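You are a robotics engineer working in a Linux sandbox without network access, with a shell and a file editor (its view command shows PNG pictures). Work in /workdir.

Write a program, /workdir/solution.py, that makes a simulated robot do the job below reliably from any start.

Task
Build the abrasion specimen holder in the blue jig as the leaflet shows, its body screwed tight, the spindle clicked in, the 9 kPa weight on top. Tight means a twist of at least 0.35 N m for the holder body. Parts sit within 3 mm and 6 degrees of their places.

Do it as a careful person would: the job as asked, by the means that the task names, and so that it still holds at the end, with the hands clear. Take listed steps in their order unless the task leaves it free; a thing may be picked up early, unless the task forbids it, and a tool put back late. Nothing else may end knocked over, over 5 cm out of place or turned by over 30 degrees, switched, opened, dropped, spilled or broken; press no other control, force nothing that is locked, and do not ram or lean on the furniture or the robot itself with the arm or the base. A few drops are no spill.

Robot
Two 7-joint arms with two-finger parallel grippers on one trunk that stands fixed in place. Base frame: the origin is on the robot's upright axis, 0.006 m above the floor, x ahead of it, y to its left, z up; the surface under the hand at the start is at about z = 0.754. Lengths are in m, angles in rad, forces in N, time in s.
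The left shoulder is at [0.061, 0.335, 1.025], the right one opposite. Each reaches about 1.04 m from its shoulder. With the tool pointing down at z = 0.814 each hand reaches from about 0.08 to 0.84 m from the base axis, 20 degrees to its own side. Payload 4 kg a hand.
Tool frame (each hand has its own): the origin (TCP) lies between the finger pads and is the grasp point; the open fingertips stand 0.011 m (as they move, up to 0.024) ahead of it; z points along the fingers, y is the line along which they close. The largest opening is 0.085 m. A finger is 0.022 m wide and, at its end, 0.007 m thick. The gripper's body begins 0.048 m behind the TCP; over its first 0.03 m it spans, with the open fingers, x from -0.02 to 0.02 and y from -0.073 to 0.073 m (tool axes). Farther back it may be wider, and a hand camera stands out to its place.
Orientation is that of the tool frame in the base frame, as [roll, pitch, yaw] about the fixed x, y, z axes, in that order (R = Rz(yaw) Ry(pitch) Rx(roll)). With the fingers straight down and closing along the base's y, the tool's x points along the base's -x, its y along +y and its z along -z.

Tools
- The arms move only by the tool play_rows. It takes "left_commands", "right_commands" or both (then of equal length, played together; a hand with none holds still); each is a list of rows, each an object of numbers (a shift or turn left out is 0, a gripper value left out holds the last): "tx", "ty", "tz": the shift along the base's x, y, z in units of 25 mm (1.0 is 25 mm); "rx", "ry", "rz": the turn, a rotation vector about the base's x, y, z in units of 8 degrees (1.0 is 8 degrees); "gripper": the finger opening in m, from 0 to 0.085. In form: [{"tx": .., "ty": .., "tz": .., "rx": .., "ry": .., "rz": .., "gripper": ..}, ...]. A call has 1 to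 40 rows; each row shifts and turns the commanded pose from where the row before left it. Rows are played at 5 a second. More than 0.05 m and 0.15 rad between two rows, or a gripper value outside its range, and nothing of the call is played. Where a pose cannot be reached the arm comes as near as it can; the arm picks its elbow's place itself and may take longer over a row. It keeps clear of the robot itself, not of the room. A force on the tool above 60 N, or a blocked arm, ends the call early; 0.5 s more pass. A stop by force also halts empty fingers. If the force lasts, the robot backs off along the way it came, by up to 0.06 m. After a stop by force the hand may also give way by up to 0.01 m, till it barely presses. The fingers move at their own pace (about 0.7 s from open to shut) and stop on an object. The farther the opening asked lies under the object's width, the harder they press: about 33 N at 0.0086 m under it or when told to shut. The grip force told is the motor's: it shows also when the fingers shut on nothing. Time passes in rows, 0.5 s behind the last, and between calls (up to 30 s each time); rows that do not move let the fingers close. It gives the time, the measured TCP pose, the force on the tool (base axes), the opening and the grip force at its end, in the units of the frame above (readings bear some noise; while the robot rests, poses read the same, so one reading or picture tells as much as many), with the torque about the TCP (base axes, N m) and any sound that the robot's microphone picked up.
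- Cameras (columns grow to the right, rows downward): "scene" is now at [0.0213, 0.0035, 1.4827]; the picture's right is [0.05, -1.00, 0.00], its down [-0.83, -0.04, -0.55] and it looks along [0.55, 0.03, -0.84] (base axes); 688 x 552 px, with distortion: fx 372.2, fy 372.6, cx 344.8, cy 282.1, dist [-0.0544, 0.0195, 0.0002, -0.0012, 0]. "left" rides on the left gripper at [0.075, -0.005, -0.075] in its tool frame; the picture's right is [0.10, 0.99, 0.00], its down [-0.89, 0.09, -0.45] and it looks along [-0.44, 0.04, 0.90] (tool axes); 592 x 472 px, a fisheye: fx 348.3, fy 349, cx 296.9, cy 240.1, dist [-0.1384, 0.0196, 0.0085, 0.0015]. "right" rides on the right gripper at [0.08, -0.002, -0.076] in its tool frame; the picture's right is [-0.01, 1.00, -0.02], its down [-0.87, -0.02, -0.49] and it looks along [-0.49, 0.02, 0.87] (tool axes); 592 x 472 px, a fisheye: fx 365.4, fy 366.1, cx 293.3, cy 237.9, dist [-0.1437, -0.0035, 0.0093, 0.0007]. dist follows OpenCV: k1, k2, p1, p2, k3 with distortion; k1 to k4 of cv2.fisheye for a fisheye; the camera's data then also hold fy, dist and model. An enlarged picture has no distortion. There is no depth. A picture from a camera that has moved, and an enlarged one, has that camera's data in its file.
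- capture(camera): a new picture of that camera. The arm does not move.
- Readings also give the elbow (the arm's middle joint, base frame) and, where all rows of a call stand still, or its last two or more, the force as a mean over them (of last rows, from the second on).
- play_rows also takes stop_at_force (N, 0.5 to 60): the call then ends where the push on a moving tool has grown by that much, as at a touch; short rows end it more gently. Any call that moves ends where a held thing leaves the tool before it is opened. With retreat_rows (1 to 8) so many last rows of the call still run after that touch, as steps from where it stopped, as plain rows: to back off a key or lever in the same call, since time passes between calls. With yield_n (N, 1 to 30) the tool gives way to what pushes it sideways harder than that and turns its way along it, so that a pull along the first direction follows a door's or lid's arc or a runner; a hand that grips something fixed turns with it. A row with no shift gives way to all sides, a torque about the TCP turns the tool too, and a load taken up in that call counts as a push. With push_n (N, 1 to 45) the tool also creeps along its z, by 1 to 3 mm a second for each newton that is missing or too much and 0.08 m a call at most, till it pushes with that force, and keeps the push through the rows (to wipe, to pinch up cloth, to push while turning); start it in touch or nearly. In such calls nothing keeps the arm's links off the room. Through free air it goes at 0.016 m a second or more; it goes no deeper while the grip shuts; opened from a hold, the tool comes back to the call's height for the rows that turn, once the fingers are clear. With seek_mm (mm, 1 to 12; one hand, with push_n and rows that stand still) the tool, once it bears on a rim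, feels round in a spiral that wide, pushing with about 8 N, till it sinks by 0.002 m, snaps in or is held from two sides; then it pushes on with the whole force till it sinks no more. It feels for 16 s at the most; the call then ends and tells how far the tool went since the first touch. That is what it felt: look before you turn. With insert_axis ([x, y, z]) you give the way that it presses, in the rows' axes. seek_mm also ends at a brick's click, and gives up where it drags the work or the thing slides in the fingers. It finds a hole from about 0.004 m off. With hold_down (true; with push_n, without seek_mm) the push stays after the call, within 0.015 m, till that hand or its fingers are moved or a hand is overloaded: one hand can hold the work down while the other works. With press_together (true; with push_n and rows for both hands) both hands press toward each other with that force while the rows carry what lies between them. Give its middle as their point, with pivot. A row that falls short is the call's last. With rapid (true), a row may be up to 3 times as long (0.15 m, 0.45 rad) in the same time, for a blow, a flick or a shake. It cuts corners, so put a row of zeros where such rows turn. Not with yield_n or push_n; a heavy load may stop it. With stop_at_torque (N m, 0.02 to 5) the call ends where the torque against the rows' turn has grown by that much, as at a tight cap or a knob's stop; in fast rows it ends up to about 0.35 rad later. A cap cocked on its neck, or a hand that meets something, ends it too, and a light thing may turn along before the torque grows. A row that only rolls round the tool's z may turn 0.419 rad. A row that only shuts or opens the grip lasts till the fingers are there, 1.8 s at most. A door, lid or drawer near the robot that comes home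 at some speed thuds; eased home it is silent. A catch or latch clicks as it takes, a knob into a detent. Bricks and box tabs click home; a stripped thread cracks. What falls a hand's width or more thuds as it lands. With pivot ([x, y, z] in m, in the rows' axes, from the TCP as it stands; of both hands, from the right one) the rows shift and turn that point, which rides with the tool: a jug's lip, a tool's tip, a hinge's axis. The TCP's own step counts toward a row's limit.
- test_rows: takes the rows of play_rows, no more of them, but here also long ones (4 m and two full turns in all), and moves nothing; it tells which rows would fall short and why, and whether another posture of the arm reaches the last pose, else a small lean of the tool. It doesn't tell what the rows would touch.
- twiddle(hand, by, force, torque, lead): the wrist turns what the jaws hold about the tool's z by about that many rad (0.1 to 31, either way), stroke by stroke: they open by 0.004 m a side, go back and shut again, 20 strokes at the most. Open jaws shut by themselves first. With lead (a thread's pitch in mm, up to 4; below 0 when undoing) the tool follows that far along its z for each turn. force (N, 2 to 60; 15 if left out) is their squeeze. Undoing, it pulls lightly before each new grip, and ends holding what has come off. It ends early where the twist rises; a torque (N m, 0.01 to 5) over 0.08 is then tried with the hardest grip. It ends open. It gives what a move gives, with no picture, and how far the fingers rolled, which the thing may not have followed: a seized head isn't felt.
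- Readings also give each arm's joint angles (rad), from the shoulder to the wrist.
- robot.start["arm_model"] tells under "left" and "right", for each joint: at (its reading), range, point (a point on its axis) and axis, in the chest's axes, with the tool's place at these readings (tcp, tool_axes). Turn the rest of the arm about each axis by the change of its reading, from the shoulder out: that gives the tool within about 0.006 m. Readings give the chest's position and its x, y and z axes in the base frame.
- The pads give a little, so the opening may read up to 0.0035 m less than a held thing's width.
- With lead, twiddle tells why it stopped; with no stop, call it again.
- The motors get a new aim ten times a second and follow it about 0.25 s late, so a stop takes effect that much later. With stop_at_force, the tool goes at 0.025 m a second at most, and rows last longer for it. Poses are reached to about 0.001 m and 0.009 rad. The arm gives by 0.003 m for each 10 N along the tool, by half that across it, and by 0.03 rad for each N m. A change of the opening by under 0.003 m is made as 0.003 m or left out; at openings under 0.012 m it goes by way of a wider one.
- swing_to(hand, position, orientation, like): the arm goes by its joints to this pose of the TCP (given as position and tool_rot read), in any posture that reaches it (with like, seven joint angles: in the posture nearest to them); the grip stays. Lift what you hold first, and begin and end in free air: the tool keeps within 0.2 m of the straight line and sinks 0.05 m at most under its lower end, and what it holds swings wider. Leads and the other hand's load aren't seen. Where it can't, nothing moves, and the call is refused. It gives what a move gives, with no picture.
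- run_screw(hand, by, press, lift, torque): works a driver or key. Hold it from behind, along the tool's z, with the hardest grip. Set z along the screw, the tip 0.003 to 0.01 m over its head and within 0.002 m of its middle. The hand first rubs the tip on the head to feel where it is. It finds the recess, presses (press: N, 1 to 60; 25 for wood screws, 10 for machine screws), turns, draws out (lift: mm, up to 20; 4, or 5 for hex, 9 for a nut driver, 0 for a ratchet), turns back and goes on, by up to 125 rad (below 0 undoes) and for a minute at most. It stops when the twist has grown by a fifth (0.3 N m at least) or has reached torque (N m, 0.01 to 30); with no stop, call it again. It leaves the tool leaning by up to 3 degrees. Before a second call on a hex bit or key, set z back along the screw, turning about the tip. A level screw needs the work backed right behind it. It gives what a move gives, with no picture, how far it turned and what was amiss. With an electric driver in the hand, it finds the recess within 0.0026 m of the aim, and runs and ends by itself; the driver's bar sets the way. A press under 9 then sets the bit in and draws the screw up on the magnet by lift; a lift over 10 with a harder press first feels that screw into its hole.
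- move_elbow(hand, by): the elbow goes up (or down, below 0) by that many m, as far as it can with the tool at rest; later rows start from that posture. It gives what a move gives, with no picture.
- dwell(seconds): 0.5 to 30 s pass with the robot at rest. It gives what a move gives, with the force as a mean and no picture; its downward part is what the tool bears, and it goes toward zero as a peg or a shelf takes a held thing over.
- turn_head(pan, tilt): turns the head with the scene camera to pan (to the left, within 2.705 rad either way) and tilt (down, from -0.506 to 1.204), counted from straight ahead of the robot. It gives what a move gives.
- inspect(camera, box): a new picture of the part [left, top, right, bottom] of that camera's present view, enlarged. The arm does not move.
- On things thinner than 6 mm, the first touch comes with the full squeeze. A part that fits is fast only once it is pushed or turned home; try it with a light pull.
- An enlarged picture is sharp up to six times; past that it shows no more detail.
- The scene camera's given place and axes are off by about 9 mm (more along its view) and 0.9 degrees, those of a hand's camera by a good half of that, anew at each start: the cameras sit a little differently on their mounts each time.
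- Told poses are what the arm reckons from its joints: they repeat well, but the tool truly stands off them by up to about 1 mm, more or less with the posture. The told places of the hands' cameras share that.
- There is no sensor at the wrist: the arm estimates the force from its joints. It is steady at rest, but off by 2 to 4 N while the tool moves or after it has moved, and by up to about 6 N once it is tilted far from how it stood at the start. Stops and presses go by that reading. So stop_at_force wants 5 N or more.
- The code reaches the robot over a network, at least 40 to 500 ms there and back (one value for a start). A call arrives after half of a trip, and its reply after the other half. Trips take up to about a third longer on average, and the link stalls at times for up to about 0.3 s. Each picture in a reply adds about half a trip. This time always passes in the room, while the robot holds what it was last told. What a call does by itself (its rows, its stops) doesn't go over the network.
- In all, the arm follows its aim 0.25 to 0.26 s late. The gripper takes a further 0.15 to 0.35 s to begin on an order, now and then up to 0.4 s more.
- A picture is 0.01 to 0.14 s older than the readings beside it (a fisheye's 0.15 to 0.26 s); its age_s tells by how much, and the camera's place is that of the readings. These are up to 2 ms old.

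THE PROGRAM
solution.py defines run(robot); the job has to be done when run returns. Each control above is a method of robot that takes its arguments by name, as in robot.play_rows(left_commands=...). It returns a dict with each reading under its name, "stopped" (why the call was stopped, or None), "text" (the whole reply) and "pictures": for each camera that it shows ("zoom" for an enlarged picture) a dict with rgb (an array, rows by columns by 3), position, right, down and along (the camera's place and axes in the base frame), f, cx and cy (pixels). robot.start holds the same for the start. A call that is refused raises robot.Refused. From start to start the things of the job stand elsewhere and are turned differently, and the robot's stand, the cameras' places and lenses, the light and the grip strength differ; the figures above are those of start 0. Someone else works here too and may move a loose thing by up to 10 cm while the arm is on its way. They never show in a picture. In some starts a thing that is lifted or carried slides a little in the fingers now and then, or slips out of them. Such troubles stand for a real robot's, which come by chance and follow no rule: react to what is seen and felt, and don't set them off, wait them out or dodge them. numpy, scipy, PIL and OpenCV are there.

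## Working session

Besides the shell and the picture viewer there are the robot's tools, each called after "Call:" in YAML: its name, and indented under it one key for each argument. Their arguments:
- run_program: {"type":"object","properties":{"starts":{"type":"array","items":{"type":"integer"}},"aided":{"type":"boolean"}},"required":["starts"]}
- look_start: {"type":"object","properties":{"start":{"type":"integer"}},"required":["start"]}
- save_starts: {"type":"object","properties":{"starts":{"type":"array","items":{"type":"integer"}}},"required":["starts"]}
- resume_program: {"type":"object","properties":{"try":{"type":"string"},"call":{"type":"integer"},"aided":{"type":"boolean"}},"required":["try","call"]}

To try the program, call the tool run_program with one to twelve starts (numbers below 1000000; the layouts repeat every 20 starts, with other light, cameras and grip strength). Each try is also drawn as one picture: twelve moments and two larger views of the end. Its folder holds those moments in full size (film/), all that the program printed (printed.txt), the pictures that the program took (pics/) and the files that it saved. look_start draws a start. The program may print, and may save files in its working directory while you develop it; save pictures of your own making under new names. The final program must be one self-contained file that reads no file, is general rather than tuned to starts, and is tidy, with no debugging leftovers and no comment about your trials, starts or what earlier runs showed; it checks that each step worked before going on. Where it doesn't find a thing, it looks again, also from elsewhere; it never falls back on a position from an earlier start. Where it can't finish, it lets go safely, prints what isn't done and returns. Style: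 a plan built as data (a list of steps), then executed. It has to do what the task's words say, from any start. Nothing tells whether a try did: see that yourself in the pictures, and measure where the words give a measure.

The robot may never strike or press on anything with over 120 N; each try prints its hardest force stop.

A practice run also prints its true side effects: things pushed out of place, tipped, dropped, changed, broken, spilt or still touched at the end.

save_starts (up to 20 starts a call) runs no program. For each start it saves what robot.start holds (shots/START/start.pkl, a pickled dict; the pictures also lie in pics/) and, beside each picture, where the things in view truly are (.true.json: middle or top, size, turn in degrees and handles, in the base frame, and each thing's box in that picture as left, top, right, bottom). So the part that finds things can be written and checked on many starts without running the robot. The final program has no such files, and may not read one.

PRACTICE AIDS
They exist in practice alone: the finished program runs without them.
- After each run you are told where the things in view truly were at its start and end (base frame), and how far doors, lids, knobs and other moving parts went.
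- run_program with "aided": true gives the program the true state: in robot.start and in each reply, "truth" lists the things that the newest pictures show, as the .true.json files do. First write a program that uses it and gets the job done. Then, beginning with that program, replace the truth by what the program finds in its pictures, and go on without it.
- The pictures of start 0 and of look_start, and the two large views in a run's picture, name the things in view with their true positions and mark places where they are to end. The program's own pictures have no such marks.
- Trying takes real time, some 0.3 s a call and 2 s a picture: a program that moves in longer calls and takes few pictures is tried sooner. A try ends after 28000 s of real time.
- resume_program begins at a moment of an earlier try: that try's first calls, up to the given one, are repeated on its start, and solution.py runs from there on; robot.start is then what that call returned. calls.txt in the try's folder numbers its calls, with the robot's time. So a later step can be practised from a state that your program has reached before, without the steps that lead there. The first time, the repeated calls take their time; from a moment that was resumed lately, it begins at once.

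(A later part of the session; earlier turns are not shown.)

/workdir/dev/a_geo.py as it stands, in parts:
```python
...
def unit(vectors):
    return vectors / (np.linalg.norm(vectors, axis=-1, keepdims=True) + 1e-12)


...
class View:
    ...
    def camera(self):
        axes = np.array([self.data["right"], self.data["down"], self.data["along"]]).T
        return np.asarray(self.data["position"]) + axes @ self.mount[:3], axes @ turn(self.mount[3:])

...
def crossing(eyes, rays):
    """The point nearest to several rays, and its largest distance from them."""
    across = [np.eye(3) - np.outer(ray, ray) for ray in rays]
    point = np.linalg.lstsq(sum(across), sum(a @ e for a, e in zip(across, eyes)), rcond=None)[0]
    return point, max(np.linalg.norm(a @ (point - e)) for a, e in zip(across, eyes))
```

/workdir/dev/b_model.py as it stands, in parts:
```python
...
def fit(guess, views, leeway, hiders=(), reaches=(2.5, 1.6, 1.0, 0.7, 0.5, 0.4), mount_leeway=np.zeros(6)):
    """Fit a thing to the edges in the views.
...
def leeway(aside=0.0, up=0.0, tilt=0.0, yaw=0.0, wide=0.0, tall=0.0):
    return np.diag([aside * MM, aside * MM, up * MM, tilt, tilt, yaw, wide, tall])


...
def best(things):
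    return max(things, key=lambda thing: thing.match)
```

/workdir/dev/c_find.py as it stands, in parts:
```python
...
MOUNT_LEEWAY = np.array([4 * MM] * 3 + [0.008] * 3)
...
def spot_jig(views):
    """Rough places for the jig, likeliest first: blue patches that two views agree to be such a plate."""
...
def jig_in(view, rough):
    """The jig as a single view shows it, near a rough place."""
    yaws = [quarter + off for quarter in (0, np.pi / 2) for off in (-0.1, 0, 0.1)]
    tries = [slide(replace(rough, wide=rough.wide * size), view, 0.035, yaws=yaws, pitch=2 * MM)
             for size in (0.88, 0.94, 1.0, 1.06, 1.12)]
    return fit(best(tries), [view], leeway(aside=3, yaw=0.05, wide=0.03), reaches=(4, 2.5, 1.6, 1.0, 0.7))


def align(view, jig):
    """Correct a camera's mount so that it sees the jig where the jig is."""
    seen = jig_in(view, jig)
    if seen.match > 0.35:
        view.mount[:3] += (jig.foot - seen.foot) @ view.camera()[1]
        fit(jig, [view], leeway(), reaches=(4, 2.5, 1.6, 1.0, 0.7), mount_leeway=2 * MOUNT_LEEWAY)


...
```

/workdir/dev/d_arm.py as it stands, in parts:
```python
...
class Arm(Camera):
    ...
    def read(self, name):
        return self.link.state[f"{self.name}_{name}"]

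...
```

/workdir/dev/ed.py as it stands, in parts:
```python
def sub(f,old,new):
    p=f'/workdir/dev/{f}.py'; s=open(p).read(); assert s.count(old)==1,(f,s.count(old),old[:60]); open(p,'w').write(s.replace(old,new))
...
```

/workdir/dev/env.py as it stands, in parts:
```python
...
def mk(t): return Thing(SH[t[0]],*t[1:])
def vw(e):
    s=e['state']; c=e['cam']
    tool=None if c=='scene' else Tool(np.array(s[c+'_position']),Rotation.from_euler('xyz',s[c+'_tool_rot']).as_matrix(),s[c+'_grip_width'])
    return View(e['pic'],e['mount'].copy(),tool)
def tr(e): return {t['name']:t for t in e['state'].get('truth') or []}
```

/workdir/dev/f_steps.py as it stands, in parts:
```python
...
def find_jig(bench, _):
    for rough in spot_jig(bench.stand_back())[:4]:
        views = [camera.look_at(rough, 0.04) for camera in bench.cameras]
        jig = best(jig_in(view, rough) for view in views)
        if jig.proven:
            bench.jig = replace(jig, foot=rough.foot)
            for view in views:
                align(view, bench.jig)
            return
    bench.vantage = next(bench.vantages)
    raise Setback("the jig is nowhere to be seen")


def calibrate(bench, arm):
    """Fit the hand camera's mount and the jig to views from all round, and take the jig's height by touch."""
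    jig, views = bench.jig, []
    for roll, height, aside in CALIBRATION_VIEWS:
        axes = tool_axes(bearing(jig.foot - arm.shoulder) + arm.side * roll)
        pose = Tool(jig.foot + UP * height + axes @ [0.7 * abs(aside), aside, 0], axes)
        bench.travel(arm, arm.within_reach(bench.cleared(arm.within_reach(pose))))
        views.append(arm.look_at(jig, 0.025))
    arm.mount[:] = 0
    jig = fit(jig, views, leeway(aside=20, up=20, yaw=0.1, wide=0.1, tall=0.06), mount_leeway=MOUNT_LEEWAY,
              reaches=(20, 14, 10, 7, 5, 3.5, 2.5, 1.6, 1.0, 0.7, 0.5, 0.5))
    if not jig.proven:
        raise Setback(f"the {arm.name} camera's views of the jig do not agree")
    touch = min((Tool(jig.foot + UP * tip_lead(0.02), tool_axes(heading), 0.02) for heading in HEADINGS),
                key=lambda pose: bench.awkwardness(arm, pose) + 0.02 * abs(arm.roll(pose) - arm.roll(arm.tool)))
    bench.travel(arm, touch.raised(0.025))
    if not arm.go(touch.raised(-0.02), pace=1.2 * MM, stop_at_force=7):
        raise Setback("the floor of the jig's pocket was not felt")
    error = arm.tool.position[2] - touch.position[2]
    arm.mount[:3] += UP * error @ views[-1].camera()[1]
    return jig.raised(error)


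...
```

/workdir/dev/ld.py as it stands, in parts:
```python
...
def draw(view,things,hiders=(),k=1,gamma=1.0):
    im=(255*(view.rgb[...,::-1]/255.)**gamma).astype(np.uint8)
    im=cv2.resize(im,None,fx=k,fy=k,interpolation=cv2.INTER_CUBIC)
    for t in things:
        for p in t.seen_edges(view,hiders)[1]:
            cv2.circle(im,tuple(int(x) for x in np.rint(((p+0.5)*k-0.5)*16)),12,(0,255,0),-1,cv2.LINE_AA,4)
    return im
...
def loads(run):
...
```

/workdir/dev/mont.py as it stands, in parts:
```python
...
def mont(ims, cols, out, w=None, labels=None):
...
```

```bash
cd /workdir && cat dev/z_dbg.py dev/env.py dev/ed.py dev/mk.sh dev/sum.sh dev/res.py dev/show.py; cat dev/ld.py
```

```text
# ======== dev logging
import pickle as _pk, time as _tm, traceback as _tb
np.set_printoptions(precision=2,suppress=True,linewidth=200)
_R0=_tm.time(); _N=[0]; TRUTH={}; _T=[0]; _B=[None]
_TN={'clamp ring':'clamp ring','cloth specimen':'cloth specimen','foam disc':'foam disc','brass insert':'brass insert','holder body':'holder body','spindle':'holder spindle','9 kPa weight':'thin loading weight'}
def dbg(*a):
    with open('dbg.txt','a') as f: print(f'[{_N[0]} t{_T[0]:.0f} c{_tm.process_time():.0f} r{_tm.time()-_R0:.0f}]',*a,file=f)
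_call=Link.call
def _logged(self,name,**k):
    r=_call(self,name,**k); _N[0]+=1; _T[0]=self.state['t']
    h=k.get('hand') or ('left' if 'left_commands' in k else 'right' if 'right_commands' in k else None)
    if h:
        with open('trace.txt','a') as f: print(_N[0],'t%.1f'%_T[0],name[:5],h[0],len(k.get(h+'_commands',[])),np.round(np.array(self.state[h+'_position'])*1000,1).tolist(),self.state[h+'_tool_rot'],'F',self.state[h+'_contact_force'],'g',self.state[h+'_grip_width'],'q',np.round(self.state[h+'_joint angles'],2).tolist(),file=f)
    for t in r.get('truth') or []: TRUTH[t['name']]=dict(t,n=_N[0])
    extra=[l for l in r['text'].split('\n') if l and not l.startswith(('t:','left_','right_','chest','head pan','taken')) and 'joints allow' not in l and 'has an f' not in l]
    if r['stopped'] or extra: dbg('  call',{a:b for a,b in k.items() if 'commands' not in a},[x.split('; the commanded pose')[0].replace('the force on the tool changed by as much as was asked','force')[:160] for x in extra])
    for cam,p in r.get('pictures',{}).items():
        d=dict(p); d['rgb']=cv2.imencode('.png',p['rgb'])[1]
        b=_B[0]; mount={c.name:c.mount.copy() for c in b.cameras}[k['camera']] if b else None
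        with open('log.pks','ab') as f: _pk.dump(dict(n=_N[0],cam=k.get('camera'),kind=cam,pic=d,mount=mount,state={a:b for a,b in self.state.items() if a not in('pictures','arm_model','text')}),f)
    return r
Link.call=_logged
def _tup(t): return None if t is None else (t.shape.name,t.foot,t.axes,t.wide,t.tall,t.match)
def _keep(tag,**k):
    with open('log.pks','ab') as f: _pk.dump(dict(n=_N[0],tag=tag,**k),f)
def _d(t):
    T=TRUTH.get(_TN.get(t.shape.name)); s=f'{t.shape.name} m{t.match:.2f} at {np.round(t.foot*1000,1)} tilt {np.degrees(t.tilt):.1f} w{t.wide:.3f} t{t.tall:.3f}'
    if T and T['n']>=_N[0]-3: s+=f" err {np.round((t.middle-T['centre'])*1000,1)} ttilt {T['tilt']} h{T['size'][2]}"
    return s
def _hook(owner,name,show):
    f=getattr(owner,name) if owner else globals()[name]
    def g(*a,**k):
        r=f(*a,**k); show(r,*a,**k); return r
    if owner: setattr(owner,name,g)
    else: globals()[name]=g
_FITS=[]
_hook(None,'fit',lambda r,*a,**k:_FITS.append(r))
_hook(Bench,'__init__',lambda r,b,*a:_B.__setitem__(0,b))
_hook(Bench,'confirm',lambda r,b,c,p,g:dbg('confirm',c.name,'g%.2f'%g.match,_d(r)))
_hook(Bench,'cross_check',lambda r,b,c,p,g:dbg('cross',_d(r),[round(f.match,2) for f in _FITS[-len(p.perches):]]))
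_hook(None,'locate',lambda r,g,*a:(dbg('locate',_d(r)),_keep('locate',guess=_tup(g),thing=_tup(r))))
_hook(Bench,'measure',lambda r,*a:(dbg('measure',_d(r)),_keep('measure',thing=_tup(r))))
_hook(Bench,'choose_grasp',lambda r,b,p,t:dbg('grasp',r[0].name,'hd %.2f lean %.2f'%(r[1],r[2]),'awk %.2f'%b.awkwardness(r[0],b.grasp_pose(p,t,r[1],r[2]))))
_hook(None,'calibrate',lambda r,b,a:dbg('calib',a.name,_d(r),'yaw %.3f'%r.yaw,'mount',a.mount*1000))
_hook(None,'see_in_hand',lambda r,b,a,p:(dbg('inhand',r,_d(a.load),'held',a.held.foot*1000,'near %.2f wide %.2f'%(_FITS[-2].match,_FITS[-1].match),'open',a.tool.opening,a.read('grasp_force')),_keep('inhand',thing=_tup(a.load))))
_hook(None,'lower',lambda r,b,a,p:dbg('lowered',(a.load.foot-b.seat(p,a).foot)*1000,a.read('contact_force')))
_hook(None,'free_sector',lambda r,b,a,p:dbg('sector',a.name,'roll %.2f sweep %.2f cost %.2f'%(a.roll(r[0]),r[1],r[2])))
_hook(Arm,'spin',lambda r,a,angle,pace,**k:k and dbg('spin',angle,r,a.read('ft_torque')[2],a.read('grasp_force')))
_release=release
def release(arm,part):
    dbg('release',arm.read('contact_force'),arm.tool.opening); _release(arm,part)
_carry=carry_out
def _state(b):
    return dict(jig=_tup(b.jig),mounts={c.name:c.mount.copy() for c in b.cameras},offsets={a.name:o for a,o in b.offsets.items()},places=[_tup(t) for t in b.places.values()],stack={s.name:h for s,h in b.stack.items()},heights=list(b.heights),park=b.park_height)
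def carry_out(step,bench):
    dbg('==',step.says); _keep('state',says=step.says,bench=_state(bench))
    def do(b,p):
        try: step.do(b,p)
        except Setback as e: dbg('SETBACK',e,[f.name for f in _tb.extract_tb(e.__traceback__) if f.name!='g'][1:]); raise
    def check(b,p):
        k=len(_FITS)
        try: r=step.check(b,p)
        except Setback as e: dbg('SETBACK in check',e); raise
        T=p and TRUTH.get(_TN[p.shape.name])
        dbg('check',r,(_d(_FITS[-1])+' off %s'%((_FITS[-1].middle-b.seat(p).middle)*1000)) if len(_FITS)>k else (T and (T['centre'],T['tilt'],T['foot_top_z'],T['n'])))
        return r
    return _carry(replace(step,do=do,check=check),bench)
def resume(robot,S,says):
    shapes={s.name:s for s in (JIG,RING,CLOTH,FOAM,INSERT,BODY,SPINDLE,WEIGHT)}
    mk=lambda t:Thing(shapes[t[0]],*t[1:])
    robot.start['pictures']={c:robot.capture(camera=c)['pictures'][c] for c in('scene','left','right')}; _N[0]+=3
    b=Bench(robot); b.jig=mk(S['jig']); b.park_height=S['park']; b.heights=S['heights']
    for c in b.cameras: c.mount[:]=S['mounts'][c.name]
    b.offsets={a:S['offsets'][a.name] for a in b.arms if a.name in S['offsets']}
    b.places={mk(t).shape:mk(t) for t in S['places']}; b.stack={shapes[n]:h for n,h in S['stack'].items()}
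    b.survey()
    return b,PLAN[[s.says for s in PLAN].index(says):]
for f in ('ld','a_geo','b_model','c_find','d_arm','e_bench','f_steps'): exec(compile(open(f'/workdir/dev/{f}.py').read(),f,'exec'))
import time,glob
NAMES={'clamp ring':RING,'cloth specimen':CLOTH,'foam disc':FOAM,'brass insert':INSERT,'holder body':BODY,'holder spindle':SPINDLE,'thin loading weight':WEIGHT}
def survey_data(s):
    run=glob.glob(f'/workdir/runs/01[23]_start{s}')[0].split('/')[-1]
    L=loads(run); T=pickle.load(open(f'/workdir/runs/{run}/truth.pkl','rb'))
    M={c:np.zeros(6) for c in('scene','left','right')}
    V=[View(e['pic'],M[e['cam']]) for e in L]
    return V,T,M
def aligned(s):
    V,T,M=survey_data(s); m,j=pickle.load(open('/workdir/tmp/al.pkl','rb'))[s]
    for c in M: M[c][:]=m[c]
    return V,T,Thing(JIG,*j)
def true_thing(T,n,jig):
    t=T[n]; return Thing(NAMES.get(n,WEIGHT),at_height(t['centre'],t['foot_top_z'][0]),turn(UP*np.radians(t['yaw'])),jig.wide,jig.tall)
SH={s.name:s for s in (JIG,RING,CLOTH,FOAM,INSERT,BODY,SPINDLE,WEIGHT)}
def mk(t): return Thing(SH[t[0]],*t[1:])
def vw(e):
    s=e['state']; c=e['cam']
    tool=None if c=='scene' else Tool(np.array(s[c+'_position']),Rotation.from_euler('xyz',s[c+'_tool_rot']).as_matrix(),s[c+'_grip_width'])
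    return View(e['pic'],e['mount'].copy(),tool)
def tr(e): return {t['name']:t for t in e['state'].get('truth') or []}
def sub(f,old,new):
    p=f'/workdir/dev/{f}.py'; s=open(p).read(); assert s.count(old)==1,(f,s.count(old),old[:60]); open(p,'w').write(s.replace(old,new))
def span(f,a,b,new):
    p=f'/workdir/dev/{f}.py'; s=open(p).read(); i=s.index(a); j=s.index(b,i+1) if b else len(s); open(p,'w').write(s[:i]+new+s[j:])
cd /workdir; cat dev/a_geo.py dev/b_model.py dev/c_find.py dev/d_arm.py dev/e_bench.py dev/f_steps.py dev/z_dbg.py - > solution.py; python -m pyflakes solution.py 2>/dev/null | grep -v redefinition; python -c "import solution"
for d in /workdir/runs/$1_start*; do echo "## $(basename $d) $(tail -1 $d/dbg.txt | cut -d']' -f1)"; grep "SETBACK\|check False\|inhand True\|out of reach\|left the tool\|heard\|seek\|lean -\?0\.[1-9]\|NOTE" $d/dbg.txt | sed 's/ c[0-9]* r[0-9]*\]/]/' | cut -c1-${3:-190} | head -${2:-12}; done
import sys,pickle,base64
exec(open('/workdir/dev/ld.py').read())
e=[e for e in loads(sys.argv[1]) if e.get('tag')=='state' and e['says'].startswith(sys.argv[2])][0]
n=sys.argv[3] if len(sys.argv)>3 else None
print(f'''
import base64 as _b64
_S=_pk.loads(_b64.b64decode({base64.b64encode(pickle.dumps(e['bench']))!r})); _SAYS={e['says']!r}
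def run(robot):
    bench,steps=resume(robot,_S,_SAYS)
    for step in steps[:{n}]:
        if not carry_out(step,bench): print('FAILED',step.says); break
''')
exec(open('/workdir/dev/ld.py').read())
run=sys.argv[1]; ns=[]
for a in sys.argv[4:]:
    ns+=list(range(int(a.split('-')[0]),int(a.split('-')[-1])+1))
L=[e for e in loads(run) if e['n'] in ns and 'pic' in e]
mont([e['pic']['rgb'][...,::-1] for e in L],int(sys.argv[2]),'/workdir/tmp/a.png',int(sys.argv[3]),[e['n'] for e in L])
import pickle, cv2, numpy as np, sys
sys.path.insert(0,'/workdir/dev')
from mont import mont
np.set_printoptions(precision=4,suppress=True,linewidth=200)
def load(run):
    L=pickle.load(open(f'/workdir/runs/{run}/log.pkl','rb'))
    for e in L: e['pic']['rgb']=cv2.imdecode(e['pic']['rgb'],1)
    return L
def draw(view,things,hiders=(),k=1,gamma=1.0):
    im=(255*(view.rgb[...,::-1]/255.)**gamma).astype(np.uint8)
    im=cv2.resize(im,None,fx=k,fy=k,interpolation=cv2.INTER_CUBIC)
    for t in things:
        for p in t.seen_edges(view,hiders)[1]:
            cv2.circle(im,tuple(int(x) for x in np.rint(((p+0.5)*k-0.5)*16)),12,(0,255,0),-1,cv2.LINE_AA,4)
    return im
def truth(s):
    import json
    T={}
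    for c in ['scene','right','left']:
        for t in json.load(open(f'/workdir/shots/{s%20}/pics/000_{c}.true.json'))['things']: T[t['name']]=t
    return T
def analyse(pairs,reach=0.7,hiders=()):
    """per-loop (dr,dz) residuals; pairs of (thing, view)"""
    acc={}
    for t,v in pairs:
        t=fit(t,[v],leeway(aside=0.3),hiders,reaches=(0.7,0.5))
        own,px,ac=t.seen_edges(v,hiders); g=v.pixels_per_metre(t.middle)*MM
        off,w=nearest_edges(v,px,ac,max(reach*g,1.5))
        sh=np.zeros(2)
        for _ in range(5):
            ww=w/(1+((off-ac@sh)/g/0.2)**2); sh=np.linalg.lstsq(ac*ww[:,None],off*ww,rcond=None)[0]
        off=off-ac@sh
        for sl in t.shape.slabs:
            for r,z,sd in sl.loops():
                P=sl.loop_points(r,z,sd)[0]
                m=np.min(np.linalg.norm(own[:,None]-P,axis=-1),axis=1)<1e-6
                o=own[m]
                if not len(o): continue
                jr=np.sum((v.project(t.to_base(o*[1+0.1/r,1+0.1/r,1]))-px[m])*ac[m],-1)*10/g
                jz=np.sum((v.project(t.to_base(o+UP*0.1))-px[m])*ac[m],-1)*10/g
                acc.setdefault((r,z),[]).append(np.c_[jr,jz,off[m]/g,w[m]])
    for k,a in acc.items():
        a=np.vstack(a); x=np.zeros(2)
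        for _ in range(8):
            w=a[:,3]/(1+((a[:,2]-a[:,:2]@x)/0.15)**2)
            x=np.linalg.solve(a[:,:2].T*w@a[:,:2]+0.05*np.eye(2),a[:,:2].T@(w*a[:,2]))
        print('   loop',k,'-> r %.2f z %.2f'%(k[0]+x[0],k[1]+x[1]),'n',len(a),'q %.2f'%w.mean())
def loads(run):
    L=[]
    with open(f'/workdir/runs/{run}/log.pks','rb') as f:
        while True:
            try: e=pickle.load(f)
            except EOFError: break
            if 'pic' in e: e['pic']['rgb']=cv2.imdecode(e['pic']['rgb'],1)
            L.append(e)
    return L
```

```bash
cd /workdir && head -50 runs/019_start39/dbg.txt | cut -c1-220; ls runs/019_start39; nproc
```

```text
[0 t0 c0 r0] == find the jig
[13 t30 c2 r25] check True None
[13 t30 c2 r25] == calibrate the hands on the jig
[34 t56 c3 r50] SETBACK the right camera's views of the jig do not agree ['calibrate_hands', 'calibrate']
[42 t70 c3 r62] check False None
[62 t93 c4 r86] SETBACK the right camera's views of the jig do not agree ['calibrate_hands', 'calibrate']
[70 t108 c5 r98] check False None
[90 t131 c6 r121] SETBACK the right camera's views of the jig do not agree ['calibrate_hands', 'calibrate']
[98 t146 c6 r133] check False None
[118 t169 c7 r155] SETBACK the right camera's views of the jig do not agree ['calibrate_hands', 'calibrate']
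[126 t184 c7 r167] check False None
[146 t207 c9 r190] SETBACK the right camera's views of the jig do not agree ['calibrate_hands', 'calibrate']
[154 t222 c9 r202] check False None
calls.txt
dbg.txt
film
film.png
log.pks
pics
printed.txt
solution.py
trace.txt
2
```

```bash
cd /workdir && cat > tmp/t39.py <<'E'
exec(open('dev/env.py').read())
for run in sorted(glob.glob('runs/01[79]_start*')):
    run=run.split('/')[-1]
    L=loads(run)
    S=[e for e in L if e.get('tag')=='state']
    if len(S)<2: continue
    j=mk(S[1]['bench']['jig'])
    T={}
    for e in L[:20]:
        if 'pic' in e: T.update(tr(e))
    tj=[t for n,t in T.items() if 'jig' in n][0]
    print(run,j.foot,'w %.3f'%j.wide,'m %.2f'%j.match,'true',tj['centre'],tj['foot_top_z'],'err',(j.foot-np.r_[tj['centre'][:2],tj['foot_top_z'][0]+0.01])*1000)
E
python tmp/t39.py
```

```text
Traceback (most recent call last):
  File "/workdir/tmp/t39.py", line 11, in <module>
    tj=[t for n,t in T.items() if 'jig' in n][0]
       ~~~~~~~~~~~~~~~~~~~~~~~~~~~~~~~~~~~~~~^^^
IndexError: list index out of range
```

```bash
cd /workdir && cat > tmp/t39.py <<'E'
exec(open('dev/env.py').read())
L=loads('019_start39')
T={}
for e in L[:30]:
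    if 'pic' in e: T.update(tr(e))
for n,t in T.items(): print(n,{k:v for k,v in t.items() if k in('centre','size','yaw','foot_top_z')})
for run in sorted(glob.glob('runs/01[79]_start*')):
    run=run.split('/')[-1]
    L=loads(run)
    S=[e for e in L if e.get('tag')=='state']
    if len(S)<2: continue
    j=mk(S[1]['bench']['jig']); k=mk(S[-1]['bench']['jig'])
    print(run,j.foot,'w %.3f'%j.wide,'m %.2f'%j.match,'final',k.foot,'w %.3f'%k.wide,'err',(j.foot-k.foot)*1000)
E
python tmp/t39.py
```

```text
clamp ring {'centre': [0.743, 0.183, 0.737], 'size': [0.053, 0.062, 0.019], 'yaw': -80.0, 'foot_top_z': [0.728, 0.747]}
cloth specimen {'centre': [0.561, 0.132, 0.755], 'size': [0.041, 0.041, 0.002], 'yaw': -84.0, 'foot_top_z': [0.754, 0.756]}
foam disc {'centre': [0.554, 0.2, 0.756], 'size': [0.041, 0.041, 0.003], 'yaw': -84.0, 'foot_top_z': [0.754, 0.757]}
brass insert {'centre': [0.451, 0.161, 0.742], 'size': [0.04, 0.04, 0.028], 'yaw': 20.0, 'foot_top_z': [0.728, 0.756]}
thin loading weight {'centre': [0.503, -0.008, 0.739], 'size': [0.06, 0.058, 0.023], 'yaw': -14.0, 'foot_top_z': [0.728, 0.751]}
holder body {'centre': [0.415, 0.001, 0.749], 'size': [0.06, 0.058, 0.042], 'yaw': -116.0, 'foot_top_z': [0.728, 0.77]}
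holder spindle {'centre': [0.567, 0.079, 0.801], 'size': [0.019, 0.019, 0.11], 'yaw': -84.0, 'foot_top_z': [0.746, 0.856]}
thick loading weight {'centre': [0.454, -0.303, 0.744], 'size': [0.062, 0.06, 0.033], 'yaw': -113.0, 'foot_top_z': [0.728, 0.761]}
label {'centre': [0.643, 0.489, 0.806], 'size': [0.062, 0.083, 0.001], 'yaw': -99.0, 'foot_top_z': [0.806, 0.807]}
steel wash pot {'centre': [0.545, -0.248, 0.79], 'size': [0.084, 0.083, 0.124], 'yaw': -152.0, 'foot_top_z': [0.728, 0.852]}
disc stand {'centre': [0.56, 0.145, 0.744], 'size': [0.171, 0.064, 0.033], 'yaw': -84.0, 'foot_top_z': [0.728, 0.76]}
leaflet {'centre': [0.862, -0.157, 0.866], 'size': [0.437, 0.201, 0.276], 'yaw': -110.0, 'foot_top_z': [0.728, 1.004]}
017_start30 [0.5215 0.0327 0.7694] w 1.051 m 0.87 final [0.518  0.0273 0.7701] w 1.043 err [ 3.5447  5.4127 -0.6131]
017_start31 [ 0.3865 -0.2218  0.6673] w 0.903 m 0.90 final [ 0.3887 -0.2217  0.6718] w 0.900 err [-2.2382 -0.1008 -4.4508]
017_start32 [ 0.5969 -0.0572  0.7256] w 0.980 m 0.87 final [ 0.5969 -0.0572  0.7256] w 0.980 err [0. 0. 0.]
017_start33 [ 0.4973 -0.1378  0.818 ] w 1.093 m 0.77 final [ 0.4967 -0.1405  0.8273] w 1.070 err [ 0.5919  2.7273 -9.2503]
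017_start34 [ 0.5254 -0.2267  0.6881] w 1.008 m 0.80 final [ 0.5229 -0.2337  0.7021] w 0.980 err [  2.5128   7.0048 -13.9767]
017_start35 [ 0.5434 -0.0368  0.7263] w 0.923 m 0.85 final [ 0.5571 -0.0404  0.7266] w 0.940 err [-13.7093   3.6203  -0.221 ]
019_start24 [ 0.7175 -0.1262  0.7493] w 1.069 m 0.76 final [ 0.7134 -0.1242  0.7662] w 1.028 err [  4.1427  -1.9797 -16.8051]
019_start26 [0.3878 0.0874 0.655 ] w 0.935 m 0.89 final [0.4023 0.0873 0.6594] w 0.937 err [-14.4319   0.032   -4.3467]
019_start32 [ 0.5964 -0.0579  0.7256] w 0.980 m 0.87 final [ 0.592  -0.0508  0.7295] w 0.987 err [ 4.3481 -7.1372 -3.8371]
019_start34 [ 0.526  -0.2263  0.6864] w 1.012 m 0.80 final [ 0.5229 -0.2337  0.7022] w 0.979 err [  3.1096   7.4043 -15.7334]
019_start36 [ 0.616  -0.0818  0.7647] w 1.018 m 0.73 final [ 0.6089 -0.079   0.778 ] w 1.001 err [  7.1329  -2.7438 -13.2222]
019_start37 [ 0.5695 -0.048   0.6925] w 0.991 m 0.82 final [ 0.5689 -0.0582  0.7144] w 0.971 err [  0.5724  10.1388 -21.8505]
019_start38 [ 0.4445 -0.1451  0.6283] w 1.012 m 0.85 final [ 0.4493 -0.148   0.6363] w 0.985 err [-4.8106  2.8412 -7.9542]
019_start39 [ 0.5639 -0.0608  0.7474] w 1.051 m 0.74 final [ 0.5639 -0.0608  0.7474] w 1.051 err [0. 0. 0.]
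```

```bash
cd /workdir && cat > tmp/t39.py <<'E'
exec(open('dev/env.py').read())
L=loads('019_start39')
S=[e for e in L if e.get('tag')=='state']
j=mk(S[1]['bench']['jig']); print(j.yaw)
E_=[e for e in L if 'pic' in e and 14<=e['n']<=34 and e['kind']=='zoom']
print([(e['n'],e['cam']) for e in E_])
m=np.zeros(6)
V=[vw(e) for e in E_]
for v in V: v.mount=m
ims=[]
for v in V:
    s=jig_in(v,j); print(s.foot,s.wide,s.yaw,s.match)
    ims.append(draw(v,[j]))
mont(ims,4,'tmp/a.png',400)
E
python tmp/t39.py
```

```text
1.402941053520717
[(19, 'right'), (21, 'right'), (24, 'right'), (26, 'right'), (28, 'right'), (31, 'right'), (34, 'right')]
[ 0.5793 -0.0557  0.7474] 1.0348608919061622 1.4045651805535084 0.806037575960846
[ 0.5846 -0.0568  0.7474] 1.035721548905811 1.4108569248613239 0.8016729729690311
[ 0.5814 -0.057   0.7474] 1.0119523990255892 1.401639544378357 0.8295932039941084
[ 0.5763 -0.0675  0.7474] 1.018732209761688 1.406345751863251 0.83858779388724
[ 0.5893 -0.0726  0.7474] 1.0255047689665369 1.4065515869517655 0.8443015097183825
[ 0.5948 -0.0594  0.7474] 1.041062995985513 1.405578896674354 0.763736144383025
[ 0.5925 -0.0603  0.7474] 1.021745380666076 1.407481700258501 0.812945812284147
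```

View /workdir/tmp/a.png

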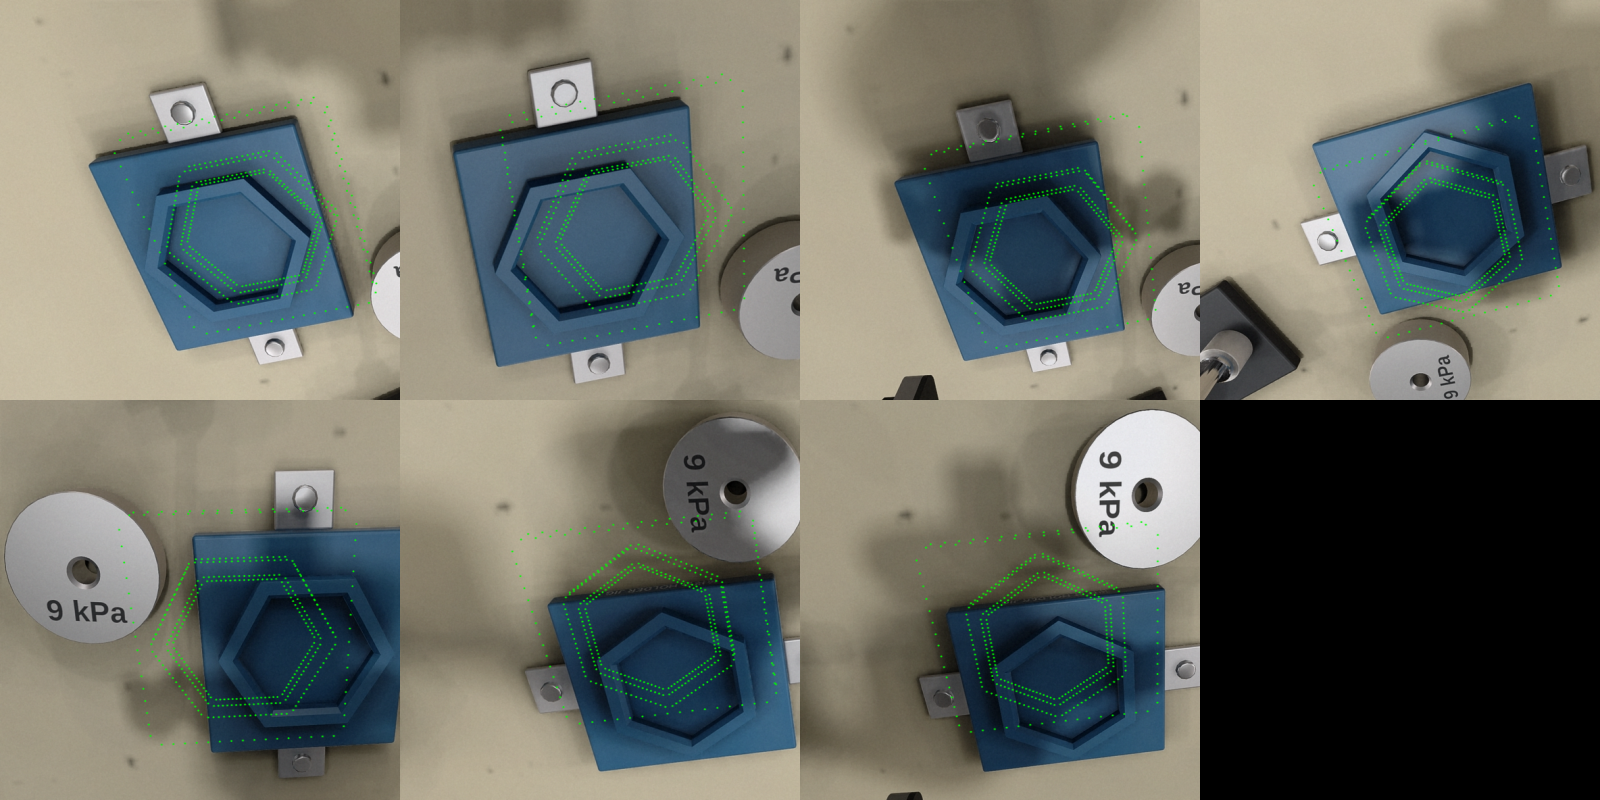

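```bash
cd /workdir && sh dev/sum.sh 019 14 200; sh dev/sum.sh 017 8 200
```

```text
## 019_start24 [451 t707 c29 r949
[170 t238] grasp right hd 4.01 lean -0.15 awk 0.25
[194 t272] inhand True brass insert m0.77 at [ 713.  -125.3  800.2] tilt 0.5 w1.023 t1.007 err [-0.1 -1.2  2.1] ttilt 0 h0.026 held [ 9.56  0.26 41.48] near 0.39 wide 0.77 open 0.0141 29.9
[204 t293]   call {'push_n': 10, 'seek_mm': 3, 'insert_axis': [0, 0, -1]} ['the right tool went since the first touch: [-0.0042, -0.0012, 0.0006]', 'stopped in row 2 (right hand): it sank and bears ag
[242 t344]   call {} ['stopped in row 8 (right hand): the held thing left the tool']
[242 t344] SETBACK stopped in row 8 (right hand): the held thing left the tool; the commanded pose is now the measured one ['set_in', 'fetch', 'move']
[253 t364] check False holder body m0.32 at [ 713.7 -124.6  780.8] tilt 0.7 w1.028 t1.016 err [127.8 -43.8  24.6] ttilt 0 h0.039 off [ 0.4  -0.65  0.03]
[380 t578] grasp right hd 2.97 lean -0.15 awk 0.14
[407 t624]   call {'push_n': 30, 'insert_axis': [0, 0, -1]} ['heard: snap']
[410 t629] SETBACK the hand did not get to its place ['click_in', 'release', 'release', 'move']
[428 t665] grasp right hd 0.87 lean 0.45 awk 0.14
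## 019_start26 [355 t421 c29 r441
[148 t234] SETBACK the cloth specimen is not seen between the fingers ['lay_in', 'line_up', 'see_in_hand']
[166 t266] check False ([0.362, 0.248, 0.66], 149, [0.649, 0.67], 166)
[202 t275] SETBACK the cloth specimen is nowhere to be seen ['lay_in', 'fetch', 'find']
[213 t305] check False ([0.362, 0.248, 0.66], 149, [0.649, 0.67], 213)
[252 t313] SETBACK the cloth specimen is nowhere to be seen ['lay_in', 'fetch', 'find']
[263 t345] check False ([0.362, 0.248, 0.66], 149, [0.649, 0.67], 263)
[295 t354] SETBACK the cloth specimen is nowhere to be seen ['lay_in', 'fetch', 'find']
[306 t382] check False ([0.362, 0.248, 0.66], 149, [0.649, 0.67], 306)
[344 t390] SETBACK the cloth specimen is nowhere to be seen ['lay_in', 'fetch', 'find']
[355 t421] check False ([0.362, 0.248, 0.66], 149, [0.649, 0.67], 355)
## 019_start32 [437 t698 c28 r848
[394 t625]   call {'push_n': 30, 'insert_axis': [0, 0, -1]} ['heard: snap']
[397 t630] SETBACK the hand did not get to its place ['click_in', 'release', 'release', 'move']
## 019_start34 [355 t493 c25 r588
[318 t437]   call {'push_n': 30, 'insert_axis': [0, 0, -1]} ['heard: snap']
## 019_start36 [395 t639 c29 r782
[352 t569]   call {'push_n': 30, 'insert_axis': [0, 0, -1]} ['heard: snap']
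[355 t574] SETBACK the hand did not get to its place ['click_in', 'release', 'release', 'move']
## 019_start37 [377 t694 c30 r814
[327 t605]   call {'push_n': 30, 'insert_axis': [0, 0, -1]} ['heard: snap']
[330 t611] SETBACK the hand did not get to its place ['click_in', 'release', 'release', 'move']
## 019_start38 [384 t588 c30 r691
[343 t525]   call {'push_n': 30, 'insert_axis': [0, 0, -1]} ['heard: snap']
## 019_start39 [154 t222 c9 r202
[34 t56] SETBACK the right camera's views of the jig do not agree ['calibrate_hands', 'calibrate']
[42 t70] check False None
[62 t93] SETBACK the right camera's views of the jig do not agree ['calibrate_hands', 'calibrate']
[70 t108] check False None
[90 t131] SETBACK the right camera's views of the jig do not agree ['calibrate_hands', 'calibrate']
[98 t146] check False None
[118 t169] SETBACK the right camera's views of the jig do not agree ['calibrate_hands', 'calibrate']
[126 t184] check False None
[146 t207] SETBACK the right camera's views of the jig do not agree ['calibrate_hands', 'calibrate']
[154 t222] check False None
## 017_start30 [362 t710 c29 r967
[262 t510]   call {'stop_at_torque': 0.5} ['left hand out of reach, approached as far as the arm can: row 12 (row 12: joint 7 at its end (1 is at the shoulder); short by 0.0 m and 0.192 rad)']
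[266 t520]   call {'stop_at_torque': 0.5} ['left hand out of reach, approached as far as the arm can: row 8 (row 8: joint 7 at its end (1 is at the shoulder); short by 0.0 m and 0.192 rad)']
[270 t530]   call {'stop_at_torque': 0.5} ['left hand out of reach, approached as far as the arm can: row 6 (row 6: joint 7 at its end (1 is at the shoulder); short by 0.0 m and 0.349 rad)']
[274 t539]   call {'stop_at_torque': 0.5} ['left hand out of reach, approached as far as the arm can: row 4 (row 4: joint 7 at its end (1 is at the shoulder); short by 0.001 m and 0.052 rad)', 'stoppe
[318 t624]   call {'push_n': 15, 'insert_axis': [0, 0, -1]} ['heard: snap']
[321 t631] SETBACK the hand did not get to its place ['click_in', 'release', 'release', 'move']
[353 t690] inhand True 9 kPa weight m0.76 at [518.7  27.3 916.1] tilt 0.4 w1.046 t0.956 err [-0.4 -0.7  0.1] ttilt 0 h0.02 held [ 0.58 -0.21 27.51] near 0.26 wide 0.76 open 0.0583 30.6
## 017_start31 [549 t750 c34 r1174
[153 t203] check False ([0.389, -0.221, 0.749], 12, [0.744, 0.754], 153)
[185 t213] SETBACK the cloth specimen is nowhere to be seen ['lay_in', 'fetch', 'find']
[198 t236] check False ([0.361, -0.445, 0.663], 0, [0.663, 0.664], 198)
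[232 t271]   call {} ['stopped in row 6 (right hand): the held thing left the tool']
[232 t271] SETBACK stopped in row 6 (right hand): the held thing left the tool; the commanded pose is now the measured one ['lay_in', 'line_up', 'travel', 'move']
[249 t298] check False ([0.365, -0.444, 0.663], 0, [0.663, 0.664], 249)
[361 t453] grasp right hd 0.00 lean -0.15 awk 0.25
[394 t520]   call {'stop_at_torque': 0.5} ['right hand out of reach, approached as far as the arm can: row 7 (row 7: joint 7 at its end (1 is at the shoulder); short by 0.001 m and 0.314 rad)']
## 017_start32 [80 t118 c4 r114
[52 t88]   call {} ['left hand out of reach, approached as far as the arm can: row 12 (row 12: joint 1 at its end (1 is at the shoulder); short by 0.02 m and 0.017 rad)']
[52 t88] SETBACK the hand did not get to its place ['calibrate_hands', 'calibrate', 'travel', 'move']
[55 t92]   call {} ['left hand out of reach, approached as far as the arm can: row 1 (row 1: joint 1 at its end (1 is at the shoulder); short by 0.011 m and 0.0 rad)']
[58 t95]   call {} ['left hand out of reach, approached as far as the arm can: row 1 (row 1: joint 1 at its end (1 is at the shoulder); short by 0.01 m and 0.0 rad)']
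[61 t98]   call {} ['left hand out of reach, approached as far as the arm can: row 1 (row 1: joint 1 at its end (1 is at the shoulder); short by 0.009 m and 0.0 rad)']
[64 t102]   call {} ['left hand out of reach, approached as far as the arm can: row 1 (row 1: joint 1 at its end (1 is at the shoulder); short by 0.015 m and 0.0 rad)']
[67 t105]   call {} ['left hand out of reach, approached as far as the arm can: row 1 (row 1: joint 1 at its end (1 is at the shoulder); short by 0.015 m and 0.0 rad)']
[70 t109]   call {} ['left hand out of reach, approached as far as the arm can: row 1 (row 1: joint 1 at its end (1 is at the shoulder); short by 0.014 m and 0.0 rad)']
## 017_start33 [624 t773 c66 r1247
[36 t64]   call {} ['right hand out of reach, approached as far as the arm can: row 8 (row 8: joint 6 at its end (1 is at the shoulder); short by 0.007 m and 0.0 rad)']
[63 t109]   call {} ['left hand out of reach, approached as far as the arm can: row 8 (row 8: joint 6 at its end (1 is at the shoulder); short by 0.008 m and 0.0 rad)']
[63 t109] SETBACK the hand did not get to its place ['take_stock', 'survey', 'stand_back', 'park', 'move']
[66 t113]   call {} ['left hand out of reach, approached as far as the arm can: row 1 (row 1: joint 6 at its end (1 is at the shoulder); short by 0.008 m and 0.0 rad)']
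[69 t117]   call {} ['left hand out of reach, approached as far as the arm can: row 1 (row 1: joint 6 at its end (1 is at the shoulder); short by 0.005 m and 0.017 rad)']
[72 t121]   call {} ['left hand out of reach, approached as far as the arm can: row 1 (row 1: joint 6 at its end (1 is at the shoulder); short by 0.005 m and 0.0 rad)']
[75 t124]   call {} ['left hand out of reach, approached as far as the arm can: row 1 (row 1: joint 6 at its end (1 is at the shoulder); short by 0.004 m and 0.0 rad)']
[78 t128]   call {} ['left hand out of reach, approached as far as the arm can: row 2 (row 2: joint 6 at its end (1 is at the shoulder); short by 0.004 m and 0.017 rad)']
## 017_start34 [243 t321 c20 r372
[130 t153] check False ([0.523, -0.233, 0.774], 6, [0.77, 0.777], 130)
[151 t175] SETBACK the cloth specimen is not where it was seen ['lay_in', 'fetch', 'measure']
[161 t193] check False ([0.494, -0.203, 0.707], 17, [0.7, 0.713], 161)
[174 t212] SETBACK the cloth specimen is not where it was seen ['lay_in', 'fetch', 'measure']
[184 t229] check False ([0.494, -0.203, 0.707], 17, [0.7, 0.713], 184)
[197 t248] SETBACK the cloth specimen is not where it was seen ['lay_in', 'fetch', 'measure']
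[207 t266] check False ([0.494, -0.203, 0.707], 17, [0.7, 0.713], 207)
[220 t285] SETBACK the cloth specimen is not where it was seen ['lay_in', 'fetch', 'measure']
## 017_start35 [460 t543 c34 r660
[137 t211] SETBACK the cloth specimen is not seen between the fingers ['lay_in', 'fetch', 'see_in_hand']
[151 t236] check False ([0.526, 0.192, 0.739], 0, [0.738, 0.74], 151)
[224 t337] check False ([0.551, 0.248, 0.74], 0, [0.738, 0.741], 224)
[269 t393] check False ([0.556, -0.04, 0.755], 9, [0.751, 0.76], 269)
[304 t401] SETBACK the foam disc is nowhere to be seen ['lay_in', 'fetch', 'find']
[316 t430] check False ([0.556, -0.04, 0.754], 0, [0.753, 0.756], 316)
[351 t438] SETBACK the foam disc is nowhere to be seen ['lay_in', 'fetch', 'find']
[363 t469] check False ([0.556, -0.04, 0.754], 0, [0.753, 0.756], 363)
```

```bash
cd /workdir && cat > tmp/e.py <<'E'
exec(open('dev/ed.py').read())
sub('c_find','''def align(view, jig):''','''def jig_from(views, rough):
    """The jig at the place where the lines of sight of several views cross."""
    seen = [(view.camera()[0], jig_in(view, rough)) for view in views]
    seen = sorted((pair for pair in seen if pair[1].match > 0.4), key=lambda pair: -pair[1].match)
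    if len(seen) < 2:
        return replace(rough, match=0.0)
    foot, _ = crossing([eye for eye, _ in seen], [unit(jig.foot - eye) for eye, jig in seen])
    eye, jig = seen[0]
    return replace(jig, foot=foot, wide=jig.wide * np.linalg.norm(foot - eye) / np.linalg.norm(jig.foot - eye))


def align(view, jig):''')
sub('f_steps','''        jig = best(jig_in(view, rough) for view in views)
        if jig.proven:
            bench.jig = replace(jig, foot=rough.foot)
            for view in views:
                align(view, bench.jig)
''','''        jig = jig_from(views, rough)
        if jig.proven:
            bench.jig = jig
            for view in views:
                align(view, jig)
''')
sub('f_steps','''    jig = fit(jig, views, leeway(aside=20, up=20, yaw=0.1, wide=0.1, tall=0.06), mount_leeway=MOUNT_LEEWAY,
              reaches=(20, 14, 10, 7, 5, 3.5, 2.5, 1.6, 1.0, 0.7, 0.5, 0.5))
''','''    jig = fit(jig_from(views, jig), views, leeway(aside=10, up=10, yaw=0.1, wide=0.1, tall=0.06),
              mount_leeway=MOUNT_LEEWAY, reaches=(14, 10, 7, 5, 3.5, 2.5, 1.6, 1.0, 0.7, 0.5, 0.5))
''')
E
python tmp/e.py; cat > tmp/t39.py <<'E'
exec(open('dev/env.py').read())
for run in sorted(glob.glob('runs/01[79]_start*')):
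    run=run.split('/')[-1]
    L=loads(run)
    S=[e for e in L if e.get('tag')=='state']
    if len(S)<2: continue
    k=mk(S[-1]['bench']['jig'])
    P=[e for e in L if 'pic' in e]
    W=[vw(e) for e in P[:3]]; Z=[vw(e) for e in P[3:6]]
    r=spot_jig(W)[0]
    j=jig_from(Z,r)
    print(run,'rough',(r.foot-k.foot)*1000,'new',(j.foot-k.foot)*1000,'w %.3f/%.3f'%(j.wide,k.wide),[round(jig_in(v,r).match,2) for v in Z])
    C=[e for e in P[6:] if e['kind']=='zoom'][:7]
    m=np.zeros(6); V=[vw(e) for e in C]
    for v in V: v.mount=m
    j0=mk(S[1]['bench']['jig'])
    g=jig_from(V,j0)
    f=fit(g,V,leeway(aside=10, up=10, yaw=0.1, wide=0.1, tall=0.06),mount_leeway=MOUNT_LEEWAY, reaches=(14, 10, 7, 5, 3.5, 2.5, 1.6, 1.0, 0.7, 0.5, 0.5))
    print('     calib',(g.foot-k.foot)*1000,(f.foot-k.foot)*1000,'m %.2f w %.3f'%(f.match,f.wide),m*1000)
E
python tmp/t39.py
```

```text
017_start30 rough [ 3.5447  5.4127 -0.6131] new [-4.1515  1.284   4.3891] w 1.040/1.043 [0.87, 0.79, 0.76]
     calib [-1.808  -1.0296  1.1289] [-0.0007 -0.0001  0.9687] m 0.79 w 1.043 [ 3.5811  0.1738  0.6823 -5.5007  6.2138  5.3525]
017_start31 rough [-2.2382 -0.1008 -4.4508] new [-6.7326 -6.4341  2.912 ] w 0.896/0.900 [0.9, 0.76, 0.84]
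     calib [-0.427   0.7905 -0.8701] [-0.0003  0.0004  2.1363] m 0.83 w 0.900 [-2.9701  2.4247  1.0836  3.9717  1.7236 -7.7262]
017_start32 rough [0. 0. 0.] new [-6.4393  6.0627  9.1733] w 0.966/0.980 [0.87, 0.77, 0.76]
     calib [-6.4169  8.3471  5.4444] [-4.7726  6.5824  8.3081] m 0.80 w 0.988 [-5.592  -0.4131  0.162  -5.5052 -4.7544  0.5405]
017_start33 rough [ 0.5919  2.7273 -9.2503] new [-1.9202 12.5756 -3.0977] w 1.088/1.070 [0.69, 0.65, 0.77]
     calib [-0.3812  0.3208  3.9116] [0.0008 0.0004 3.988 ] m 0.80 w 1.070 [-1.3135 -1.1198 -0.5713 -5.75   -0.4821 -0.5855]
017_start34 rough [  2.5128   7.0048 -13.9767] new [  4.9369   7.0842 -10.8857] w 1.001/0.980 [0.77, 0.65, 0.8]
     calib [-0.4291  1.3823  5.4152] [0.0001 0.0002 2.5526] m 0.83 w 0.980 [-3.7336 -2.3965 -1.7102 -4.4466  0.7819 -2.9615]
017_start35 rough [-13.7093   3.6203  -0.221 ] new [-1.6896 -2.324  -2.0194] w 0.929/0.940 [0.85, 0.83, 0.76]
     calib [ 1.3878 -2.1364  3.1214] [ 0.0003 -0.0005  3.1989] m 0.81 w 0.940 [ 3.2886 -0.8904 -0.95   -4.7732 11.4237 -6.1609]
019_start24 rough [  4.1427  -1.9797 -16.8051] new [ 4.4272  4.5707 -4.6375] w 1.042/1.028 [0.76, 0.56, 0.65]
     calib [ 0.0763  0.7083 -7.9902] [-0.001  -0.0009 -2.6304] m 0.78 w 1.028 [-3.1023  1.0932  1.9772 -3.662   1.6234 -9.7699]
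019_start26 rough [-14.4319   0.032   -4.3467] new [-4.0077 -4.2938  2.0425] w 0.925/0.937 [0.89, 0.87, 0.71]
     calib [-3.5404 -1.9721 -0.9344] [ 0.001  -0.0003  2.6796] m 0.83 w 0.937 [ 8.9727  4.3379  2.9482  1.0422  4.0983 -1.3555]
019_start32 rough [ 4.3481 -7.1372 -3.8371] new [-1.679  -0.5045  5.4839] w 0.965/0.987 [0.87, 0.77, 0.77]
     calib [-1.6172  1.8479  1.4536] [-0.001   0.0013  4.9986] m 0.80 w 0.987 [-6.3061 -0.4854 -0.1571 -6.7213 -2.4283 -1.2859]
019_start34 rough [  3.1096   7.4043 -15.7334] new [  4.9691   6.9827 -11.0556] w 1.001/0.979 [0.78, 0.63, 0.8]
     calib [-0.3808  1.3813  5.0705] [-0.0008  0.0003  2.0887] m 0.83 w 0.979 [-3.9282 -2.0234 -1.518  -2.6584  2.0205 -3.8297]
019_start36 rough [  7.1329  -2.7438 -13.2222] new [  4.5612   1.6981 -11.0519] w 1.023/1.001 [0.73, 0.48, 0.55]
     calib [ 0.4126 -0.8534 -3.6241] [-0.0022  0.0029 -2.8488] m 0.82 w 1.001 [ -0.6279  -1.6073  -0.8794 -12.4849   9.5552   7.2952]
019_start37 rough [  0.5724  10.1388 -21.8505] new [ 2.9252  6.5755 -7.5318] w 0.970/0.971 [0.82, 0.74, 0.65]
     calib [-2.013   1.1557 -5.0078] [-0.0002  0.0001 -0.1567] m 0.81 w 0.971 [ -6.4559  -0.6698   1.266  -12.5742  -1.697   -3.5814]
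019_start38 rough [-4.8106  2.8412 -7.9542] new [5.9843 3.9567 4.0608] w 0.991/0.985 [0.85, 0.65, 0.81]
     calib [-0.8523  0.9837 -4.3388] [ 0.0004 -0.001  -3.8233] m 0.81 w 0.985 [ -2.3134  -1.0671   0.2235  -3.9256  -5.6877 -12.7416]
019_start39 rough [0. 0. 0.] new [12.6723  2.359  -2.9947] w 1.060/1.051 [0.74, 0.64, 0.66]
     calib [19.1337 -1.2074 12.0443] [21.918  -4.0177 -7.9765] m 0.77 w 1.069 [-6.283  -5.7818 -7.2358 10.3637  0.8377 -0.2167]
```

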